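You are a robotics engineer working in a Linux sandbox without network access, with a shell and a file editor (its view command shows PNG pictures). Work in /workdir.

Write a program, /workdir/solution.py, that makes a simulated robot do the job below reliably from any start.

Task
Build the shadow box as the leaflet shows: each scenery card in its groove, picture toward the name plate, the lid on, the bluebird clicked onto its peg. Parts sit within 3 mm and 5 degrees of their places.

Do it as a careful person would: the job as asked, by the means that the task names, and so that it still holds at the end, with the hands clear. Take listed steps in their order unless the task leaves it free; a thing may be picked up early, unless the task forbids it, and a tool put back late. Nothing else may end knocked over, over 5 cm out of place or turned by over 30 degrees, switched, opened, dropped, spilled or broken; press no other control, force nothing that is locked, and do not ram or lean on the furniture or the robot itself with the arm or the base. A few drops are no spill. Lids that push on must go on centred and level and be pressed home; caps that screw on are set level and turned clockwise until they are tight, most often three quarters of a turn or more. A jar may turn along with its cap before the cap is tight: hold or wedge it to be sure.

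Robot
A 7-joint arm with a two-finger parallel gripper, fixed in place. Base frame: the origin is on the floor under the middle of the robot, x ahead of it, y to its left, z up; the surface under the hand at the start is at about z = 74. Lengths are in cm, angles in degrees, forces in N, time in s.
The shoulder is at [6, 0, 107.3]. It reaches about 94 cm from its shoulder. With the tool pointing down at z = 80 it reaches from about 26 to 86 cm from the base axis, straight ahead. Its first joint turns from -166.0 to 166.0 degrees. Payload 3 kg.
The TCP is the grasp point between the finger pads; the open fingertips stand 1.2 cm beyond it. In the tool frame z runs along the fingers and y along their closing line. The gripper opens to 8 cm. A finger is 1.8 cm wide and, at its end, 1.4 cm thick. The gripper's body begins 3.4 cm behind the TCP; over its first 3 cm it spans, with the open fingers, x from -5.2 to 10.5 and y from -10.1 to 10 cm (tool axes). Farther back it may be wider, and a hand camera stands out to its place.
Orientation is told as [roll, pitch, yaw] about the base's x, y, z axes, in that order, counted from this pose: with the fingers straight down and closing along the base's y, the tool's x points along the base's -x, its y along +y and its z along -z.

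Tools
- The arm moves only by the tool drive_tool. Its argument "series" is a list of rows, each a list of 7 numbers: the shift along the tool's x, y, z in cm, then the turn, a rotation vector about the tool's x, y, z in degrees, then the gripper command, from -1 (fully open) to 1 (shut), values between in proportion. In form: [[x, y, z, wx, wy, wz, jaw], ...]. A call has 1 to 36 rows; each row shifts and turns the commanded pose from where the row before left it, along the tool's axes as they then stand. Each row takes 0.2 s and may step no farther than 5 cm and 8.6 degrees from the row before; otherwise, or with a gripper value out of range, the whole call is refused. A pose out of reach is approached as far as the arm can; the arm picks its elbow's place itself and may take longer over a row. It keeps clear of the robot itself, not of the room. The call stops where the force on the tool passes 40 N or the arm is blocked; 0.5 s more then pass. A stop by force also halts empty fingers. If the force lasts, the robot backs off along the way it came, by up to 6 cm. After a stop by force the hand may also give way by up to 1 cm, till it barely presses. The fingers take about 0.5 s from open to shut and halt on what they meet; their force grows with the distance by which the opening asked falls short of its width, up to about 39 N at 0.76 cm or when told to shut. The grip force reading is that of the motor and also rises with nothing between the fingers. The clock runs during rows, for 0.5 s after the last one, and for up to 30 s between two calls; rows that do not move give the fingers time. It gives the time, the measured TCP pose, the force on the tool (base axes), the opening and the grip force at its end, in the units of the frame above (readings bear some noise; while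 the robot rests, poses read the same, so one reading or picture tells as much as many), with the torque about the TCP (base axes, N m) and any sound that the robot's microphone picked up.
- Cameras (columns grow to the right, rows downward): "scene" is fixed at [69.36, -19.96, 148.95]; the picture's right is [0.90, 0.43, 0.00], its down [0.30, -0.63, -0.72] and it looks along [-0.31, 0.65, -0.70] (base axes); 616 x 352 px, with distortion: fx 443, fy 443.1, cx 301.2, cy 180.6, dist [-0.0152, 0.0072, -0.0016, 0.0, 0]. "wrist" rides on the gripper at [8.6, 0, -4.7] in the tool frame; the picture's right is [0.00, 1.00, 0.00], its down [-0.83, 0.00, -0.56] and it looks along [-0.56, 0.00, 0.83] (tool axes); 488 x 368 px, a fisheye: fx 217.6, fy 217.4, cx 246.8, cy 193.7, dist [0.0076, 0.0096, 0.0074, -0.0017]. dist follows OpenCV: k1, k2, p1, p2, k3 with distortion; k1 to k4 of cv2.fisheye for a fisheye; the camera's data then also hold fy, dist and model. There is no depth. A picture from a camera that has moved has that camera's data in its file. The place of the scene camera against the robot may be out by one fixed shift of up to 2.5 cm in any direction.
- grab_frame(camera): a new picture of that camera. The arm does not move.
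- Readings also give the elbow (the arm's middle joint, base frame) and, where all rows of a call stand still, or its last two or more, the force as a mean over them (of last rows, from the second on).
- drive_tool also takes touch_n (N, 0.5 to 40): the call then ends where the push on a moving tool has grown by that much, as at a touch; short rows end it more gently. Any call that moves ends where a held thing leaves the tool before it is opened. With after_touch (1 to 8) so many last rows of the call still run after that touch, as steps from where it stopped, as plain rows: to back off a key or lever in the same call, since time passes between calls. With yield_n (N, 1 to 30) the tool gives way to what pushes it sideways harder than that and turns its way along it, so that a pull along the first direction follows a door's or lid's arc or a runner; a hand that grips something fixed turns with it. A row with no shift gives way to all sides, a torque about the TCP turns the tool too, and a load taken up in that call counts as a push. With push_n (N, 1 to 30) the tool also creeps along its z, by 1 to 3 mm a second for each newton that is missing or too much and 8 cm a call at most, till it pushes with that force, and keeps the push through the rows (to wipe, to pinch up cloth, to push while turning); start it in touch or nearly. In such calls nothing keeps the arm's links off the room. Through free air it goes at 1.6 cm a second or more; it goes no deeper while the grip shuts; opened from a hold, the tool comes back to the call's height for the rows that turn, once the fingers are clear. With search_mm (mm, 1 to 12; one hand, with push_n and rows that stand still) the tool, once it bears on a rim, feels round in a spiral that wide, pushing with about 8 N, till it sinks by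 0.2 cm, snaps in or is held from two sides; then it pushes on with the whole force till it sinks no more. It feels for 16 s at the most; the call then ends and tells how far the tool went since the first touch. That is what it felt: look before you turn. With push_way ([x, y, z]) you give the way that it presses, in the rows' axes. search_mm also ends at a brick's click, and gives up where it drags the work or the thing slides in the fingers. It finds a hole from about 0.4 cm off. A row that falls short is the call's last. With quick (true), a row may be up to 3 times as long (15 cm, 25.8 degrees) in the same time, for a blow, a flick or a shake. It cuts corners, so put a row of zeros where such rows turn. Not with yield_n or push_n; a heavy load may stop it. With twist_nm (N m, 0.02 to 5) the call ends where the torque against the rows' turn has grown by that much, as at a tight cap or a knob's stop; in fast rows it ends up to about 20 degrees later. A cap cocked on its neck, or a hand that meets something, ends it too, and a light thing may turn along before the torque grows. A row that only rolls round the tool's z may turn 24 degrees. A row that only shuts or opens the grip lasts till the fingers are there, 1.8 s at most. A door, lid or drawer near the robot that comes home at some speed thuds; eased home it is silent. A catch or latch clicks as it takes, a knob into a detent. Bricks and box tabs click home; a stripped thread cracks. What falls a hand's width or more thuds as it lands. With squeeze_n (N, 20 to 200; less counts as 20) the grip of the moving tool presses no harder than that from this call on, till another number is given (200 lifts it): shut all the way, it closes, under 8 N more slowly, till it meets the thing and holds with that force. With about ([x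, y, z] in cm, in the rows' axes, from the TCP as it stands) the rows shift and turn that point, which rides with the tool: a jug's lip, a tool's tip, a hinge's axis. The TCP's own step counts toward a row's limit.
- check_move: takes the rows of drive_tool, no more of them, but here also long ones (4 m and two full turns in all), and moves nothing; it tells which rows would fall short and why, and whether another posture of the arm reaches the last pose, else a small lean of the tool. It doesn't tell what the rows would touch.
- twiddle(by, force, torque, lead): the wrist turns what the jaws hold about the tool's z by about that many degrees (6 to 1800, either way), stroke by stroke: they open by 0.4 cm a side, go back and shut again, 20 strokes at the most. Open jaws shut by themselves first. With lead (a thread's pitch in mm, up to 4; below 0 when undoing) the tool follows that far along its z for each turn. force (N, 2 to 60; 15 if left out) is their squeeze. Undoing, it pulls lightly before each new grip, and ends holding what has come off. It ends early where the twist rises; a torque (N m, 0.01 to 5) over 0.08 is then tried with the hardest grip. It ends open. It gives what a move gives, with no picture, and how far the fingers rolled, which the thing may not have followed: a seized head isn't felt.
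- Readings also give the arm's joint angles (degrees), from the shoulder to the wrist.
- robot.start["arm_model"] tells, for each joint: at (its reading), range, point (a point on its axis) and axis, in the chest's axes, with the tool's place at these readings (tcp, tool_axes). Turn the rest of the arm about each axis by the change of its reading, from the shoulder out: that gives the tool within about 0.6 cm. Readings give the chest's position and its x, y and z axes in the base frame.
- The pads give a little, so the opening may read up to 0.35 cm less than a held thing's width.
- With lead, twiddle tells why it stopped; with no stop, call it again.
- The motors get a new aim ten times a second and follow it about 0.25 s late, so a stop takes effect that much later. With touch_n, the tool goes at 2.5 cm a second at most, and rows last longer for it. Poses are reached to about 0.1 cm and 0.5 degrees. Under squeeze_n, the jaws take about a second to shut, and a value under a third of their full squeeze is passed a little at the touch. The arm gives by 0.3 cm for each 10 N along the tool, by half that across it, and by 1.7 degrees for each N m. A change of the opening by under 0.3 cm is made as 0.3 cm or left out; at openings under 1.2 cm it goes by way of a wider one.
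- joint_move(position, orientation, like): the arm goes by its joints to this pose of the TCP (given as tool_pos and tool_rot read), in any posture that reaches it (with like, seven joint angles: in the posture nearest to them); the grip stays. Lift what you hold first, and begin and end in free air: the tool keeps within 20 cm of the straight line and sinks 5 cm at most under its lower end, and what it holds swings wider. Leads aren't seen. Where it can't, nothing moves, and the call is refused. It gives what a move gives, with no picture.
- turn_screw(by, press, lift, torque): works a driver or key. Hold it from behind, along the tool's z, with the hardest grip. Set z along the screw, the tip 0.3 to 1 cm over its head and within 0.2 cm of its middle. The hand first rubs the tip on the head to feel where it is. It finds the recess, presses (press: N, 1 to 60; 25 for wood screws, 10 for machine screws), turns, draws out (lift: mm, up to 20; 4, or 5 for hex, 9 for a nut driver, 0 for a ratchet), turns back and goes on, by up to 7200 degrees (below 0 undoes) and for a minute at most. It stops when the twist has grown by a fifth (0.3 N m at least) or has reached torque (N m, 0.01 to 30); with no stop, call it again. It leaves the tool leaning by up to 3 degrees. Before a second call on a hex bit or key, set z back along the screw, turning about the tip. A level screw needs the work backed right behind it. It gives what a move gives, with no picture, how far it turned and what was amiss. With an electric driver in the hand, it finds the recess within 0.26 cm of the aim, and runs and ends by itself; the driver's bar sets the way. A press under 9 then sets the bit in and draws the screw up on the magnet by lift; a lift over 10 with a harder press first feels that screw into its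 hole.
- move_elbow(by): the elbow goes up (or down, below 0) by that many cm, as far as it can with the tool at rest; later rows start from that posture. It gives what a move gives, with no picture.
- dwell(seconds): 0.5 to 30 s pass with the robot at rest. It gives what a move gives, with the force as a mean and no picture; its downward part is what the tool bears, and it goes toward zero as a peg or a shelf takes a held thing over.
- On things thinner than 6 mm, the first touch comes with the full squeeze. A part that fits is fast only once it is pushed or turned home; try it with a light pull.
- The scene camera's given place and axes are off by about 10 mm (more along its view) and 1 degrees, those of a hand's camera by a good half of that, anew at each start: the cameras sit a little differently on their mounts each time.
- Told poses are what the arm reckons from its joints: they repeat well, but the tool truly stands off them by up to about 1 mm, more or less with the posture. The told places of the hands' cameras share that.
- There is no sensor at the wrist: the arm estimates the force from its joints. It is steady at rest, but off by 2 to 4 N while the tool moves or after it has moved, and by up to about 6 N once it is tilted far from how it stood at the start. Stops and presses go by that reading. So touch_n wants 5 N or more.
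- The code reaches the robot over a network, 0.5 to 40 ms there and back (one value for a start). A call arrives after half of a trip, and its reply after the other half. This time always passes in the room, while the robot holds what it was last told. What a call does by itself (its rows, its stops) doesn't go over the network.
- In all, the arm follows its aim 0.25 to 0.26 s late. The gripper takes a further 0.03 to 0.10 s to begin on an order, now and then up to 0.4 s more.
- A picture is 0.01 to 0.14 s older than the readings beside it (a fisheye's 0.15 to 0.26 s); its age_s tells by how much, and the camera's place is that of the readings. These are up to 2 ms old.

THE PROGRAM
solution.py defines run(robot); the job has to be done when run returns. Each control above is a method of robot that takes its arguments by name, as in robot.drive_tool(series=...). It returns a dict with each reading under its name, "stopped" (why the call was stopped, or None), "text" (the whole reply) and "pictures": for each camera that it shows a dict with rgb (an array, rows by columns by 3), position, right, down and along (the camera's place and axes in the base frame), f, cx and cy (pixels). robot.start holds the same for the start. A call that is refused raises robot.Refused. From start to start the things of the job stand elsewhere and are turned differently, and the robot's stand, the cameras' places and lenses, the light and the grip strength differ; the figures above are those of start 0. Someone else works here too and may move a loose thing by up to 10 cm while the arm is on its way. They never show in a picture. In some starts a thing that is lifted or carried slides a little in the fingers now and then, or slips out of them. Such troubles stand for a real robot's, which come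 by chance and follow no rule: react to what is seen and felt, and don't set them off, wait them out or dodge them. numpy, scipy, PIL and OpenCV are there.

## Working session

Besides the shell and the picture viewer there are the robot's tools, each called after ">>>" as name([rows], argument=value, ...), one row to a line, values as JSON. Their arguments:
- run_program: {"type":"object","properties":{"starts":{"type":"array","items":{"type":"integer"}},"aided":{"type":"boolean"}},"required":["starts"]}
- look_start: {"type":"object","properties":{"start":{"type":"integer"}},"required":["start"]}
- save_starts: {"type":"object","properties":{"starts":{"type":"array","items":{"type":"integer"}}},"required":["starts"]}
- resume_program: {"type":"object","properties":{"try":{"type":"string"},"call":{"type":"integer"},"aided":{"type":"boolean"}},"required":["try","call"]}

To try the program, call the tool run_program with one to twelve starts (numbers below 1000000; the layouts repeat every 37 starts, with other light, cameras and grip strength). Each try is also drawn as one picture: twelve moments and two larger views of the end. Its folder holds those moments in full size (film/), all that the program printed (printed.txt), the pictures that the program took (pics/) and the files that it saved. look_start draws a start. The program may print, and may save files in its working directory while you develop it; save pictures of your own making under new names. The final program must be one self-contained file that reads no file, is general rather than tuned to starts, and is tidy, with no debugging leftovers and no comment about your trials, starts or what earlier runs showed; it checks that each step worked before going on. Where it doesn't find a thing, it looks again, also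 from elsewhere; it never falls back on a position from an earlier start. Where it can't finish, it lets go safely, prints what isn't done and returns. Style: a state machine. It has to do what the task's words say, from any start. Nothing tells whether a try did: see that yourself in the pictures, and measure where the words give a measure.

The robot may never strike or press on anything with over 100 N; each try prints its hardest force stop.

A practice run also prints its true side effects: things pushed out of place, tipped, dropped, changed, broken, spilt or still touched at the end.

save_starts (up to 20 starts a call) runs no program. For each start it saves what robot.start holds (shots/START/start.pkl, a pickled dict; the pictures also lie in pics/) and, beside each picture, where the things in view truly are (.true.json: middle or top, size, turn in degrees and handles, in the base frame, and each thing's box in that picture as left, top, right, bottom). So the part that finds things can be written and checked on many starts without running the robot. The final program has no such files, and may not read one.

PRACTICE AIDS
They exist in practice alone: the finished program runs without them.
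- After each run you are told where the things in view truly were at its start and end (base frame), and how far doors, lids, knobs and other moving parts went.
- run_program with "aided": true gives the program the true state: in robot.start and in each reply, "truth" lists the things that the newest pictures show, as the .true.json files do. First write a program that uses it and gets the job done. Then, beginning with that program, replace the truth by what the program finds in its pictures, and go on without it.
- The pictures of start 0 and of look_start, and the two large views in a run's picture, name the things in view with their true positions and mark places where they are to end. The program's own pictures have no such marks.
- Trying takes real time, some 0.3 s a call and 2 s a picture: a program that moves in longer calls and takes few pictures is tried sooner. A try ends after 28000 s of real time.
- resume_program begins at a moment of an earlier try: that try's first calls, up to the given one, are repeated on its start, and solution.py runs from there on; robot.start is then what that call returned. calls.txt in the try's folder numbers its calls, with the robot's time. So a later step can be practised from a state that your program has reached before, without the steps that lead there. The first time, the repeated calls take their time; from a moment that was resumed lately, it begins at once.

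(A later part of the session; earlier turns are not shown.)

>>> run_program(starts=[13,35,12,10], aided=true)

```text
start 13: the program ran to its end; ended at 257 s after 132 calls; force stops 0; side effects: none; picture: runs/013_start13/film.png
truly, at the start (base frame, cm): shadow box frame middle [46.1, 56.0, 80.7], turned -56.0 degrees; blue scenery card middle [26.0, 84.4, 79.9], turned -45.0 degrees; purple scenery card middle [27.6, 63.2, 79.9], turned -45.0 degrees; teal scenery card middle [16.2, 74.4, 79.9], turned -45.0 degrees; green scenery card middle [37.4, 73.2, 79.9], turned -45.0 degrees; brown scenery card middle [22.5, 58.1, 79.9], turned -45.0 degrees; yellow scenery card middle [21.1, 79.4, 79.9], turned -45.0 degrees; red scenery card middle [32.3, 68.0, 79.9], turned -45.0 degrees; shadow box lid middle [54.6, 33.2, 77.1], turned -148.0 degrees; wooden bluebird middle [74.1, 29.1, 75.9], turned 50.0 degrees; shadow box project board middle [43.2, 52.7, 75.2], turned -45.0 degrees
truly, at the end (base frame, cm): shadow box frame middle [46.1, 56.0, 80.7], turned -56.0 degrees; blue scenery card middle [58.8, 51.0, 78.5], turned 33.0 degrees; purple scenery card middle [27.6, 63.2, 79.9], turned -45.0 degrees; teal scenery card middle [16.2, 74.4, 79.9], turned -45.0 degrees; green scenery card middle [37.4, 73.2, 79.9], turned -45.0 degrees; brown scenery card middle [22.5, 58.1, 79.9], turned -45.0 degrees; yellow scenery card middle [21.1, 79.4, 79.9], turned -45.0 degrees; red scenery card middle [32.3, 68.0, 79.9], turned -45.0 degrees; shadow box lid middle [54.6, 33.2, 77.1], turned -148.0 degrees; wooden bluebird middle [74.0, 28.7, 75.9], turned 57.0 degrees; shadow box project board middle [43.2, 52.7, 75.2], turned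 -45.0 degrees; shadow box leaflet middle [62.7, 80.6, 87.3], turned -51.0 degrees
Not done: blue, purple, teal, green, brown, yellow, red, lid, bird
SETBACKS [('slot_card', 'blue', 'stopped in row 24: the held thing left the tool; the commanded pose is'), ('pick_card', 'blue', 'the card faces the other way'), ('pick_card', 'blue', 'the card is not in its stand'), ('pick_card', 'blue', 'the card is not in its stand'), ('pick_card', 'blue', 'the card is not in its stand'), ('pick_card', 'blue', 'the card is not in its stand'), ('pick_card', 'blue', 'the card is not in its stand')] heard [('slot_card', 'thud')]
cpu 33 s, calls 132, views 43

start 35: the program ran to its end; ended at 345 s after 214 calls; force stops 0; side effects: none; picture: runs/013_start35/film.png
truly, at the start (base frame, cm): shadow box frame middle [42.0, 32.1, 80.7], turned -45.0 degrees; blue scenery card middle [24.6, 63.5, 79.9], turned -45.0 degrees; purple scenery card middle [26.0, 42.3, 79.9], turned -45.0 degrees; teal scenery card middle [14.7, 53.6, 79.9], turned -45.0 degrees; green scenery card middle [35.9, 52.2, 79.9], turned -45.0 degrees; brown scenery card middle [20.9, 37.3, 79.9], turned -45.0 degrees; yellow scenery card middle [19.6, 58.6, 79.9], turned -45.0 degrees; red scenery card middle [30.8, 47.1, 79.9], turned -45.0 degrees; shadow box lid middle [57.8, 18.3, 77.1], turned -45.0 degrees; wooden bluebird middle [63.5, -1.3, 75.9], turned 41.0 degrees; shadow box project board middle [41.6, 31.7, 75.2], turned -45.0 degrees
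truly, at the end (base frame, cm): shadow box frame middle [42.0, 32.1, 80.7], turned -45.0 degrees; blue scenery card middle [47.9, 37.8, 81.5], turned -45.0 degrees; purple scenery card middle [46.1, 36.0, 81.5], turned -45.0 degrees; teal scenery card middle [44.4, 34.4, 81.5], turned -46.0 degrees; green scenery card middle [42.7, 32.7, 81.5], turned -45.0 degrees; brown scenery card middle [40.9, 31.0, 81.5], turned -45.0 degrees; yellow scenery card middle [39.3, 29.2, 81.5], turned -45.0 degrees; red scenery card middle [37.6, 27.6, 81.5], turned -45.0 degrees; shadow box lid middle [42.7, 32.7, 88.0], turned -45.0 degrees; wooden bluebird middle [42.7, 32.7, 91.1], turned -45.0 degrees; shadow box project board middle [41.6, 31.7, 75.2], turned -45.0 degrees; shadow box leaflet middle [61.4, 60.3, 87.3], turned -40.0 degrees
The shadow box is built.
SETBACKS [] heard [('feel<peg_bird', 'snap')]
cpu 19 s, calls 214, views 62

start 12: the program ran to its end; ended at 194 s after 114 calls; force stops 0; side effects: none; picture: runs/013_start12/film.png
truly, at the start (base frame, cm): shadow box frame middle [53.7, 27.8, 80.7], turned 51.0 degrees; blue scenery card middle [31.1, 69.8, 79.9], turned -45.0 degrees; purple scenery card middle [32.5, 48.5, 79.9], turned -45.0 degrees; teal scenery card middle [21.2, 59.9, 79.9], turned -45.0 degrees; green scenery card middle [42.4, 58.5, 79.9], turned -45.0 degrees; brown scenery card middle [27.4, 43.5, 79.9], turned -45.0 degrees; yellow scenery card middle [26.1, 64.8, 79.9], turned -45.0 degrees; red scenery card middle [37.3, 53.4, 79.9], turned -45.0 degrees; shadow box lid middle [78.9, 9.2, 77.1], turned 169.0 degrees; wooden bluebird middle [53.6, 9.3, 75.5], turned -115.0 degrees; shadow box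 project board middle [48.0, 38.0, 75.2], turned -45.0 degrees
truly, at the end (base frame, cm): shadow box frame middle [53.7, 27.8, 80.7], turned 51.0 degrees; blue scenery card middle [60.8, 10.7, 75.0], turned -79.0 degrees; purple scenery card middle [32.5, 48.6, 79.9], turned -45.0 degrees; teal scenery card middle [21.2, 59.9, 79.9], turned -45.0 degrees; green scenery card middle [42.4, 58.5, 79.9], turned -45.0 degrees; brown scenery card middle [27.4, 43.5, 79.9], turned -45.0 degrees; yellow scenery card middle [26.1, 64.8, 79.9], turned -45.0 degrees; red scenery card middle [37.3, 53.4, 79.9], turned -45.0 degrees; shadow box lid middle [78.9, 9.2, 77.1], turned 169.0 degrees; wooden bluebird middle [53.6, 9.3, 75.5], turned -115.0 degrees; shadow box leaflet middle [63.4, 64.0, 87.3], turned -40.0 degrees; shadow box project board middle [48.0, 38.0, 75.2], turned -45.0 degrees
Not done: blue, purple, teal, green, brown, yellow, red, lid, bird
SETBACKS [('regrip_card', 'blue', 'the card does not stand on the mat'), ('regrip_card', 'blue', 'the card does not stand on the mat'), ('pick_card', 'blue', 'the card faces the other way'), ('pick_card', 'blue', 'the card is not in its stand'), ('pick_card', 'blue', 'the card is not in its stand'), ('pick_card', 'blue', 'the card is not in its stand'), ('pick_card', 'blue', 'the card is not in its stand')] heard []
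cpu 34 s, calls 114, views 41

start 10: the program ran to its end; ended at 484 s after 273 calls; force stops 0; side effects: none; picture: runs/013_start10/film.png
truly, at the start (base frame, cm): shadow box frame middle [48.7, 48.8, 80.7], turned 126.0 degrees; blue scenery card middle [34.4, 81.5, 79.9], turned -47.0 degrees; purple scenery card middle [35.1, 60.3, 79.9], turned -47.0 degrees; teal scenery card middle [24.1, 72.0, 79.9], turned -47.0 degrees; green scenery card middle [45.3, 69.8, 79.9], turned -47.0 degrees; brown scenery card middle [29.8, 55.4, 79.9], turned -47.0 degrees; yellow scenery card middle [29.3, 76.7, 79.9], turned -47.0 degrees; red scenery card middle [40.0, 64.9, 79.9], turned -47.0 degrees; shadow box lid middle [75.7, 33.2, 77.1], turned -127.0 degrees; wooden bluebird middle [54.9, 36.2, 75.9], turned 107.0 degrees
truly, at the end (base frame, cm): shadow box frame middle [48.7, 48.8, 80.7], turned 126.0 degrees; blue scenery card middle [42.2, 44.0, 81.5], turned 126.0 degrees; purple scenery card middle [44.2, 45.3, 81.5], turned 126.0 degrees; teal scenery card middle [46.0, 46.9, 81.5], turned 126.0 degrees; green scenery card middle [48.0, 48.3, 81.5], turned 126.0 degrees; brown scenery card middle [49.9, 49.7, 81.5], turned 126.0 degrees; yellow scenery card middle [51.9, 51.2, 81.5], turned 126.0 degrees; red scenery card middle [53.8, 52.5, 81.5], turned -54.0 degrees; shadow box lid middle [75.7, 33.2, 77.1], turned -127.0 degrees; wooden bluebird middle [54.8, 36.2, 75.9], turned 107.0 degrees; shadow box project board middle [50.2, 49.1, 75.2], turned -47.0 degrees; shadow box leaflet middle [70.7, 74.1, 87.3], turned -54.0 degrees
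Not done: red, lid, bird
SETBACKS [('pick_card', 'red', 'the card faces the other way'), ('check_card', 'red', 'the card is not in its groove'), ('pick_card', 'red', 'the card is not in its stand'), ('pick_card', 'red', 'the card is not in its stand'), ('pick_card', 'red', 'the card is not in its stand'), ('pick_card', 'red', 'the card is not in its stand'), ('pick_card', 'red', 'the card is not in its stand')] heard []
cpu 37 s, calls 273, views 78
```

```bash
cd /workdir; ls; ls runs | tail -20; wc -l src/*
```

```text
pics
runs
shots
solution.py
src
start0
work
003_start15
004_start35
005_start15
006_start35
007_start9
008_start35
009_start13
009_start35
010_start13
010_start35
011_start35
012_start35
013_start10
013_start12
013_start13
013_start35
   84 src/10_geom.py
   98 src/20_view.py
  125 src/30_shape.py
  146 src/40_kit.py
  201 src/50_match.py
  165 src/60_arm.py
  276 src/70_bench.py
  546 src/80_job.py
 1641 total
```

```bash
cd /workdir; cat src/10_geom* src/20_view* src/30_shape* src/40_kit*
```

```text
from collections import Counter, namedtuple
from itertools import product

import cv2
import numpy as np
from scipy.optimize import least_squares, linear_sum_assignment
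from scipy.spatial.transform import Rotation

# ---------------------------------------------------------------- geometry (cm, degrees)

UP = np.array([0.0, 0.0, 1.0])
DOWN = np.diag([-1.0, 1.0, -1.0])  # the tool's axes at roll = pitch = yaw = 0


def rotation(vector):
    return Rotation.from_rotvec(np.asarray(vector, float), degrees=True).as_matrix()


def rotation_vector(matrix):
    return Rotation.from_matrix(matrix).as_rotvec(degrees=True)


def pose(place=(0, 0, 0), axes=np.eye(3)):
    out = np.eye(4)
    out[:3, :3], out[:3, 3] = axes, place
    return out


def shift(x=0.0, y=0.0, z=0.0):
    return pose((x, y, z))


def turn(x=0.0, y=0.0, z=0.0):
    return pose(axes=rotation((x, y, z)))


def flat(x, y, z, yaw):
    return shift(x, y, z) @ turn(z=yaw)


def nudge(six):
    return pose(six[:3], rotation(six[3:]))


def inverse(T):
    return pose(-T[:3, :3].T @ T[:3, 3], T[:3, :3].T)


def apply(T, points):
    return np.asarray(points, float) @ T[:3, :3].T + T[:3, 3]


def difference(A, B):
    """Pose B seen from pose A, as a shift and a rotation vector."""
    D = inverse(A) @ B
    return np.r_[D[:3, 3], rotation_vector(D[:3, :3])]


def yaw_of(T):
    return np.degrees(np.arctan2(T[1, 0], T[0, 0]))


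def lean_of(T):
    return np.degrees(np.arccos(np.clip(T[2, 2], -1, 1)))


def upright(T):
    return flat(*T[:3, 3], yaw_of(T))


def wrap(angle):
    return (angle + 180) % 360 - 180


def norm(v):
    return float(np.linalg.norm(v))


def unit(v):
    return np.asarray(v) / norm(v)


FLIP = pose(axes=DOWN)


# ---------------------------------------------------------------- cameras


class View:
    """One picture, with its lens and the told pose of its camera."""

    def __init__(self, picture, gains=1.0):
        axes = np.array([picture["right"], picture["down"], picture["along"]], float).T
        self.told = pose(picture["position"], Rotation.from_matrix(axes).as_matrix())
        self.focal = np.array([picture["f"], picture.get("fy", picture["f"])], float)
        self.centre = np.array([picture["cx"], picture["cy"]], float)
        self.dist = np.array(picture.get("dist", np.zeros(5)), float)
        self.fisheye = picture.get("model") == "fisheye"
        self.rgb = np.asarray(picture["rgb"])[:, :, :3].astype(np.float32) * np.float32(gains)
        self.mount = np.eye(4)  # the true camera as seen from the told one
        self.screens = []  # (solids, pose) of what rides with the camera and hides things

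    @property
    def camera(self):
        return self.told @ self.mount

    def lens(self, local):
        """Pixels of points given in the camera's axes."""
        x, y, z = local[..., 0], local[..., 1], local[..., 2]
        k = self.dist
        if self.fisheye:
            r = np.maximum(np.hypot(x, y), 1e-9)
            t = np.minimum(np.arctan2(r, z), 1.5)
            s = t * t
            scale = t * (1 + s * (k[0] + s * (k[1] + s * (k[2] + s * k[3])))) / r
            a, b = x * scale, y * scale
        else:
            z = np.maximum(z, 1e-3)
            x, y = np.clip(x / z, -3, 3), np.clip(y / z, -3, 3)
            s = x * x + y * y
            scale = 1 + s * (k[0] + s * (k[1] + s * k[4]))
            a = x * scale + 2 * k[2] * x * y + k[3] * (s + 2 * x * x)
            b = y * scale + k[2] * (s + 2 * y * y) + 2 * k[3] * x * y
        return np.stack([a, b], -1) * self.focal + self.centre

    @property
    def eye(self):
        return self.camera[:3, 3]

    def pixels(self, points):
        return self.lens(apply(inverse(self.camera), points))

    def rays(self, pixels):
        """Unit directions, in the base frame, of the rays through these pixels."""
        pixels = np.asarray(pixels, float)
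        aim = (pixels - self.centre) / self.focal
        guess = aim.copy()
        for _ in range(8):
            if self.fisheye:
                t = np.maximum(np.linalg.norm(guess, axis=-1, keepdims=True), 1e-9)
                local = np.concatenate([guess / t * np.sin(t), np.cos(t)], -1)
            else:
                local = np.concatenate([guess, np.ones_like(guess[..., :1])], -1)
            guess = guess + aim - (self.lens(local) - self.centre) / self.focal
        local /= np.linalg.norm(local, axis=-1, keepdims=True)
        return local @ self.camera[:3, :3].T

    def on_level(self, pixels, z):
        rays, eye = self.rays(pixels), self.eye
        return eye + rays * ((z - eye[2]) / np.minimum(rays[..., 2], -1e-3))[..., None]

    def shows(self, points, screens=()):
        """Which of the points lie in the picture with nothing known in front of them."""
        local = apply(inverse(self.camera), points.reshape(-1, 3))
        u, v = self.lens(local).T
        rows, columns = self.rgb.shape[:2]
        ok = (u > 3) & (u < columns - 4) & (v > 3) & (v < rows - 4)
        ok &= local[:, 2] > 0.47 * np.linalg.norm(local, axis=1)
        for solids, place in [*self.screens, *screens]:
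            back = inverse(place)
            ok[ok] = ~hidden(solids, apply(back, self.eye), apply(back, points.reshape(-1, 3)[ok]))
        return ok.reshape(points.shape[:-1])

    def sample(self, pixels, image=None):
        image = self.rgb if image is None else image
        spots = np.asarray(pixels, np.float32).reshape(-1, 2)
        count = len(spots)
        spots = np.pad(spots, ((0, 512 - count % 512), (0, 0))).reshape(-1, 512, 2)
        values = cv2.remap(image, spots, None, cv2.INTER_LINEAR, borderMode=cv2.BORDER_REPLICATE)
        return values.reshape(-1, *image.shape[2:])[:count].reshape(*np.shape(pixels)[:-1], *image.shape[2:])



def tint(rgb):
    """Colour as two log ratios and a lightly weighted brightness, so that shade counts little."""
    r, g, b = np.moveaxis(np.log(np.asarray(rgb, np.float32) + 12), -1, 0)
    return np.stack([r - g, b - g, 0.1 * (r + g + b)], -1)


def unlikeness(rgb, colour):
    return np.linalg.norm(tint(rgb) - tint(colour), axis=-1)


# ---------------------------------------------------------------- shapes


class Solid:
    """A convex prism: a polygon drawn out along one axis."""

    def __init__(self, polygon, axis, low, high, colour=(0, 0, 0)):
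        polygon = np.asarray(polygon, float)
        n = len(polygon)
        self.colour = colour
        self.corners = np.vstack([np.insert(polygon, axis, level, axis=1) for level in (low, high)])
        step = np.roll(polygon, -1, 0) - polygon
        outward = np.c_[step[:, 1], -step[:, 0]] / np.linalg.norm(step, axis=1)[:, None]
        outward *= np.sign(np.sum(outward * (polygon - polygon.mean(0)), 1))[:, None]
        self.normals = np.vstack([np.insert(outward, axis, 0, axis=1), -np.eye(3)[axis], np.eye(3)[axis]])
        self.offsets = np.r_[np.sum(outward * polygon, 1), -low, high]
        i, j = np.arange(n), (np.arange(n) + 1) % n
        self.edges = np.r_[np.c_[i, j], np.c_[i + n, j + n], np.c_[j, j + n]]
        self.faces = np.r_[np.c_[i, 0 * i + n], np.c_[i, 0 * i + n + 1], np.c_[i, j]]
        self.colours = np.tile(np.array(colour, float), (n + 2, 1))

    def coat(self, direction, colour):
        """Gives the face that looks in this direction a colour of its own."""
        self.colours[self.normals @ direction > 0.99] = colour
        return self

    def span(self, eye, offsets):
        """Where the lines eye + t * offsets enter and leave the solid, and the face of entry."""
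        slope = self.normals @ offsets.T
        slope[np.abs(slope) < 1e-9] = 1e-9
        t = (self.offsets - self.normals @ eye)[:, None] / slope
        entries = np.where(slope < 0, t, -np.inf)
        return entries.max(0), np.where(slope > 0, t, np.inf).min(0), entries.argmax(0)


def box(x, y, z, colour=(0, 0, 0)):
    x, y, z = sorted(x), sorted(y), sorted(z)
    return Solid([(x[0], y[0]), (x[1], y[0]), (x[1], y[1]), (x[0], y[1])], 2, z[0], z[1], colour)


def cylinder(radius, low, high, colour, sides):
    angles = np.linspace(0, 2 * np.pi, sides, endpoint=False)
    return Solid(radius * np.c_[np.cos(angles), np.sin(angles)], 2, low, high, colour)


def corners_of(solids):
    return np.vstack([solid.corners for solid in solids])


def hidden(solids, eye, points, slack=0.03):
    """Which of the points lie behind or in one of the solids, seen from the eye."""
    offsets = points - eye
    length = np.linalg.norm(offsets, axis=-1)
    out = np.zeros(length.shape, bool)
    for solid in solids:
        enter, leave, _ = solid.span(eye, offsets)
        out |= (np.minimum(leave, 1) - np.maximum(enter, 0)) * length > slack
    return out


def gap(first, first_place, second, second_place):
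    """How far apart two sets of boxes are at the least (below zero where they overlap)."""
    least = np.inf
    for a in first:
        a_corners, a_normals = apply(first_place, a.corners), a.normals @ first_place[:3, :3].T
        for b in second:
            b_corners, b_normals = apply(second_place, b.corners), b.normals @ second_place[:3, :3].T
            axes = np.vstack([a_normals, -b_normals, np.cross(a_normals[:, None], b_normals).reshape(-1, 3)])
            lengths = np.linalg.norm(axes, axis=1)
            axes = (axes[lengths > 0.01] / lengths[lengths > 0.01, None]).T
            least = min(least, np.max((b_corners @ axes).min(0) - (a_corners @ axes).max(0)))
    return least


def paint(solids, eye, rays, up):
    """The colour that each ray should meet (NaN where it misses), lit from above."""
    depth, colours = np.full(len(rays), np.inf), np.full((len(rays), 3), np.nan)
    for solid in solids:
        enter, leave, face = solid.span(eye, rays)
        hit = (enter > 0) & (enter < leave) & (enter < depth - 1e-6)
        lit = solid.colours * (0.65 + 0.35 * (solid.normals @ up))[:, None]
        depth[hit], colours[hit] = enter[hit], lit[face[hit]]
    return colours


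class Shape:
    """A thing made of solids, with spots along its edges to be matched in pictures."""

    def __init__(self, solids, spacing, keep=None):
        self.solids = solids
        self.cover = []  # solids that ride with the thing and only hide parts of it
        starts = np.vstack([s.corners[s.edges[:, 0]] for s in solids])
        steps = np.vstack([s.corners[s.edges[:, 1]] for s in solids]) - starts
        sides = np.vstack([s.normals[s.faces] for s in solids])
        lengths = np.linalg.norm(steps, axis=1)
        counts = np.maximum(1, np.round(lengths / spacing)).astype(int)
        edge = np.repeat(np.arange(len(starts)), counts)
        along = np.concatenate([(np.arange(n) + 0.5) / n for n in counts])
        self.spots = starts[edge] + steps[edge] * along[:, None]
        self.tangents = (steps / lengths[:, None])[edge]
        self.sides = sides[edge]
        self.sharp = np.sum(self.sides[:, 0] * self.sides[:, 1], 1) < 0.85
        self.usable = np.ones(len(edge), bool) if keep is None else keep(self.spots)
        owner = np.repeat(np.arange(len(solids)), [len(s.edges) for s in solids])[edge]
        self.usable &= ~self.seams(owner)

    def seams(self, owner):
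        """Spots where two solids of one colour join flush, so that no edge shows."""
        out = np.zeros(len(owner), bool)
        colours = np.array([str(s.colour) for s in self.solids])[owner]
        for index, solid in enumerate(self.solids):
            level = self.spots @ solid.normals.T - solid.offsets
            flush = (np.abs(level) < 1e-3) & (np.max(self.sides @ solid.normals.T, 1) > 0.999)
            beyond = self.spots + 0.02 * self.sides.sum(1)
            near = (level.max(1) < 1e-3) & (np.sum(beyond @ solid.normals.T - solid.offsets > 0, 1) <= 1)
            out |= near & flush.any(1) & (owner != index) & (colours == str(solid.colour))
        return out

    def visible(self, eye):
        """Indices of the spots that show as edges from the eye (in the shape's axes)."""
        facing = np.einsum("nij,nj->ni", self.sides, eye - self.spots) > 0
        index = np.flatnonzero(self.usable & facing.any(1) & (self.sharp | ~facing.all(1)))
        return index[~hidden(self.solids + self.cover, eye, self.spots[index])]


# ---------------------------------------------------------------- the kit and the hand

# The leaflet's order, from the back groove to the one at the name plate.
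CARDS = ("blue", "purple", "teal", "green", "brown", "yellow", "red")
CARD_COLOURS = {
    "blue": (70, 125, 175), "purple": (105, 60, 145), "teal": (20, 110, 110), "green": (70, 130, 35),
    "brown": (110, 60, 35), "yellow": (200, 165, 35), "red": (160, 35, 35),
}
CARD_BACK = (150, 138, 122)
MAT, TABLE, WOOD, WALNUT = (100, 112, 120), (220, 192, 135), (195, 160, 105), (115, 78, 58)
CREAM, BRASS, SHADOW = (205, 200, 180), (205, 185, 100), (48, 38, 24)
BIRD_BLUE, BIRD_WING, BIRD_BREAST = (70, 120, 185), (50, 78, 145), (215, 115, 50)

BOARD_LENGTH, BOARD_WIDTH, BOARD_THICKNESS = 84.0, 31.0, 0.9
TABLE_LEVEL = 74.0
STANDS = [(-34.5, y) for y in (10.5, 3.5, -3.5)] + [(-18.5, y) for y in (10.5, 3.5, -3.5, -10.5)]
CARD_WIDTH, CARD_HEIGHT, CARD_THICKNESS = 13.0, 10.0, 0.2
FRAME_HEIGHT, FRAME_FLOOR = 11.7, 1.55
GROOVES = 2.4 * (3 - np.arange(7))
LID_SKIRT, LID_TOP, LID_BLOCK, LID_PEG = 0.8, 1.2, 3.4, 4.4
LID_SEAT = FRAME_HEIGHT - LID_SKIRT
BIRD_HEIGHT, BIRD_THICKNESS, BIRD_TIPS = 3.65, 1.4, 3.0


def board_solids():
    """Origin in the middle of the top; the card stands are at the -x end."""
    x, y = BOARD_LENGTH / 2, BOARD_WIDTH / 2
    solids = [box((-x, x), (-y, y), (-BOARD_THICKNESS, 0), MAT)]
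    for x, y in STANDS:
        solids += [box((x - 4.55, x + 4.55), (y + s * 0.15, y + s * 1.22), (0, 1.6), WOOD) for s in (-1, 1)]
    return solids


def card_solid(colour, y=0.0, z=0.0):
    """Origin in the middle of the lower edge; the picture faces -y."""
    x, half = CARD_WIDTH / 2, CARD_THICKNESS / 2
    return box((-x, x), (y - half, y + half), (z, z + CARD_HEIGHT), CARD_COLOURS[colour]).coat((0, 1, 0), CARD_BACK)


def frame_solids():
    """Origin in the middle of the foot; the name plate is at -y."""
    top, floor, end = FRAME_HEIGHT, FRAME_FLOOR, 8.6
    solids = [
        box((-6.65, 6.65), (-end, end), (0, floor), (150, 145, 130)),
        box((-6.0, 6.0), (-10.4, -end), (0, 1.2), WALNUT),
        box((-3.8, 3.8), (-10.15, -8.9), (0.1, 1.22), BRASS),
    ]

    def flank(groove, side):
        return [(groove + side * 0.44, top), (groove + side * 0.15, top - 0.44), (groove + side * 0.15, floor)]

    fronts = [flank(g, 1) for g in GROOVES] + [[(-end, top), (-end, floor)]]
    backs = [[(end, top), (end, floor)]] + [flank(g, -1) for g in GROOVES]
    for s in (-1, 1):
        solids.append(box((s * 6.65, s * 7.6), (-end, end), (0, top), CREAM).coat((-s, 0, 0), SHADOW))
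        for front, back in zip(fronts, backs):
            rib = Solid(front + back[::-1], 0, *sorted((s * 5.96, s * 6.65)), WOOD)
            rib.colours[(np.abs(rib.normals[:, 1]) > 0.99) & (rib.offsets < end - 0.1)] = SHADOW
            solids.append(rib)
    return solids


def lid_solids():
    """Origin in the middle of the skirt's lower rim; the middle bar runs along y."""
    z = (LID_SKIRT, LID_TOP)
    solids = [
        box((-0.9, 0.9), (-7.82, 7.82), z, WALNUT),
        box((-1.1, 1.1), (-2.4, 2.4), (LID_TOP, LID_BLOCK), WOOD),
        cylinder(0.27, LID_BLOCK, LID_PEG - 0.05, WOOD, 12),
    ]
    for s in (-1, 1):
        solids += [
            box((s * 6.22, s * 8.2), (-9.2, 9.2), z, WALNUT),
            box((-6.22, 6.22), (s * 7.82, s * 9.2), z, WALNUT),
            box((s * 7.8, s * 8.2), (-9.2, 9.2), (0, LID_SKIRT), WALNUT),
            box((-7.8, 7.8), (s * 8.8, s * 9.2), (0, LID_SKIRT), WALNUT),
        ]
    return solids


BIRD_OUTLINE = [
    [(-2.48, 2.93), (-2.42, 3.22), (-2.25, 3.33), (-2.02, 3.25), (-1.15, 2.74), (-1.45, 2.33), (-2.3, 2.73)],
    [(-1.45, 2.33), (-1.15, 2.74), (0.2, 2.76), (1.7, 2.58), (1.58, 2.24), (1.4, 1.83), (1.15, 1.48),
     (0.8, 1.22), (-0.4, 1.2), (-0.8, 1.4), (-1.1, 1.68)],
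    [(0.2, 2.76), (0.65, 3.43), (0.95, 3.65), (1.3, 3.69), (1.55, 3.58), (1.85, 3.25), (1.85, 2.8), (1.7, 2.58)],
    [(1.85, 3.25), (2.4, 3.0), (1.85, 2.8)],
]
BIRD_PATCHES = [
    (BIRD_WING, [(-1.38, 2.38), (-1.08, 2.7), (0.2, 2.74), (0.55, 2.55), (-0.55, 2.04), (-1.05, 2.08)]),
    (BIRD_BREAST, [(0.2, 1.85), (0.38, 2.3), (0.75, 2.55), (1.2, 2.57), (1.58, 2.32), (1.39, 1.84),
                   (1.14, 1.49), (0.79, 1.23), (0.45, 1.22), (0.26, 1.5)]),
]


def bird_solids():
    """Origin at the mouth of the socket; the beak points along x."""
    half = BIRD_THICKNESS / 2
    solids = [cylinder(1.1, 0, 1.2, WOOD, 24)]
    solids += [Solid(outline, 1, -half, half, BIRD_BLUE) for outline in BIRD_OUTLINE]
    for colour, outline in BIRD_PATCHES:
        solids += [Solid(outline, 1, *sorted((s * (half - 0.002), s * (half + 0.002))), colour) for s in (-1, 1)]
    return solids


def finger_solids(width, margin=0.0):
    """The fingers at this opening, in the tool's axes."""
    m, half = margin, width / 2
    return [solid for s in (-1, 1) for solid in (
        box((-0.9 - m, 0.9 + m), (s * (half - m / 2), s * (half + 1.4 + m)), (-1.1 - m, 1.2 + m)),
        box((-1.1 - m, 1.1 + m), (s * (half + 0.6), s * (half + 2.7 + m)), (-3.4, -0.9 + m)))]


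def palm_solids(m=0.0):
    return [box((-2.4 - m, 2.4 + m), (-10.2 - m, 10.2 + m), (-12, -3.4 + m)),
            box((-5.2 - m, -2.4), (-2.6 - m, 2.6 + m), (-12, -4.45 + m))]


def whole_hand(width):
    return finger_solids(width) + PALM + WRIST


PALM = palm_solids()
WRIST = [box((2.4, 10.5), (-2.8, 2.8), (-12, -5.8)), box((2.4, 12.2), (-2.8, 2.8), (-12, -7.5)),
         box((-5.5, 5.5), (-5.5, 5.5), (-28, -10.5))]
CAMERA_PLACE = np.array([8.56, 0.0, -4.77])
SIGHT_LINE = rotation((0, -20, 0))[:, 2]  # a direction well inside the wrist picture

# Coarse stand-ins, for keeping clear of things.
FRAME_BULK = [box((-7.6, 7.6), (-8.6, 8.6), (0, FRAME_HEIGHT)), box((-6, 6), (-10.4, -8.6), (0, 1.3))]
LID_BULK = [box((-8.2, 8.2), (-9.2, 9.2), (0, LID_TOP)), box((-1.1, 1.1), (-2.4, 2.4), (0, LID_PEG))]
BIRD_BULK = [box((-2.5, 2.4), (-1.1, 1.1), (0, BIRD_HEIGHT))]
STAND_BULK = [box((x - 4.55, x + 4.55), (y - 1.22, y + 1.22), (0, 1.6)) for x, y in STANDS]
GROUND = [board_solids()[0], box((-80, 80), (-50, 50), (-5, -BOARD_THICKNESS))]
# Round the board: where the leaflet leans back behind it, and whatever may be beyond its ends.
KEEP_OUT = [Solid([(19, -1), (38, 26), (50, 26), (50, -1)], 0, -36, 36),
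            box((54, 80), (-20, 50), (-1, 7)), box((-80, -51), (-20, 50), (-1, 60))]

BOARD = Shape(board_solids(), 0.8, lambda p: (np.abs(p[:, 2]) < 0.01) | (p[:, 2] > 1.5))
FRAME = Shape(frame_solids(), 0.35, lambda p: p[:, 2] > 0.05)
ROUGH_FRAME = Shape(FRAME.solids, 1.0, lambda p: p[:, 2] > 0.05)
LID = Shape(lid_solids(), 0.3, lambda p: p[:, 2] > LID_TOP - 0.2)
BIRD = Shape(bird_solids(), 0.15)
ROUGH_BIRD = Shape(BIRD.solids, 0.4)
CARD_SHAPES = {c: Shape([card_solid(c)], 0.2, lambda p: p[:, 2] > 2.0) for c in CARDS}
HELD_CARD_SHAPES = {c: Shape([card_solid(c)], 0.2, lambda p: np.abs(p[:, 0]) > 2) for c in CARDS}
```

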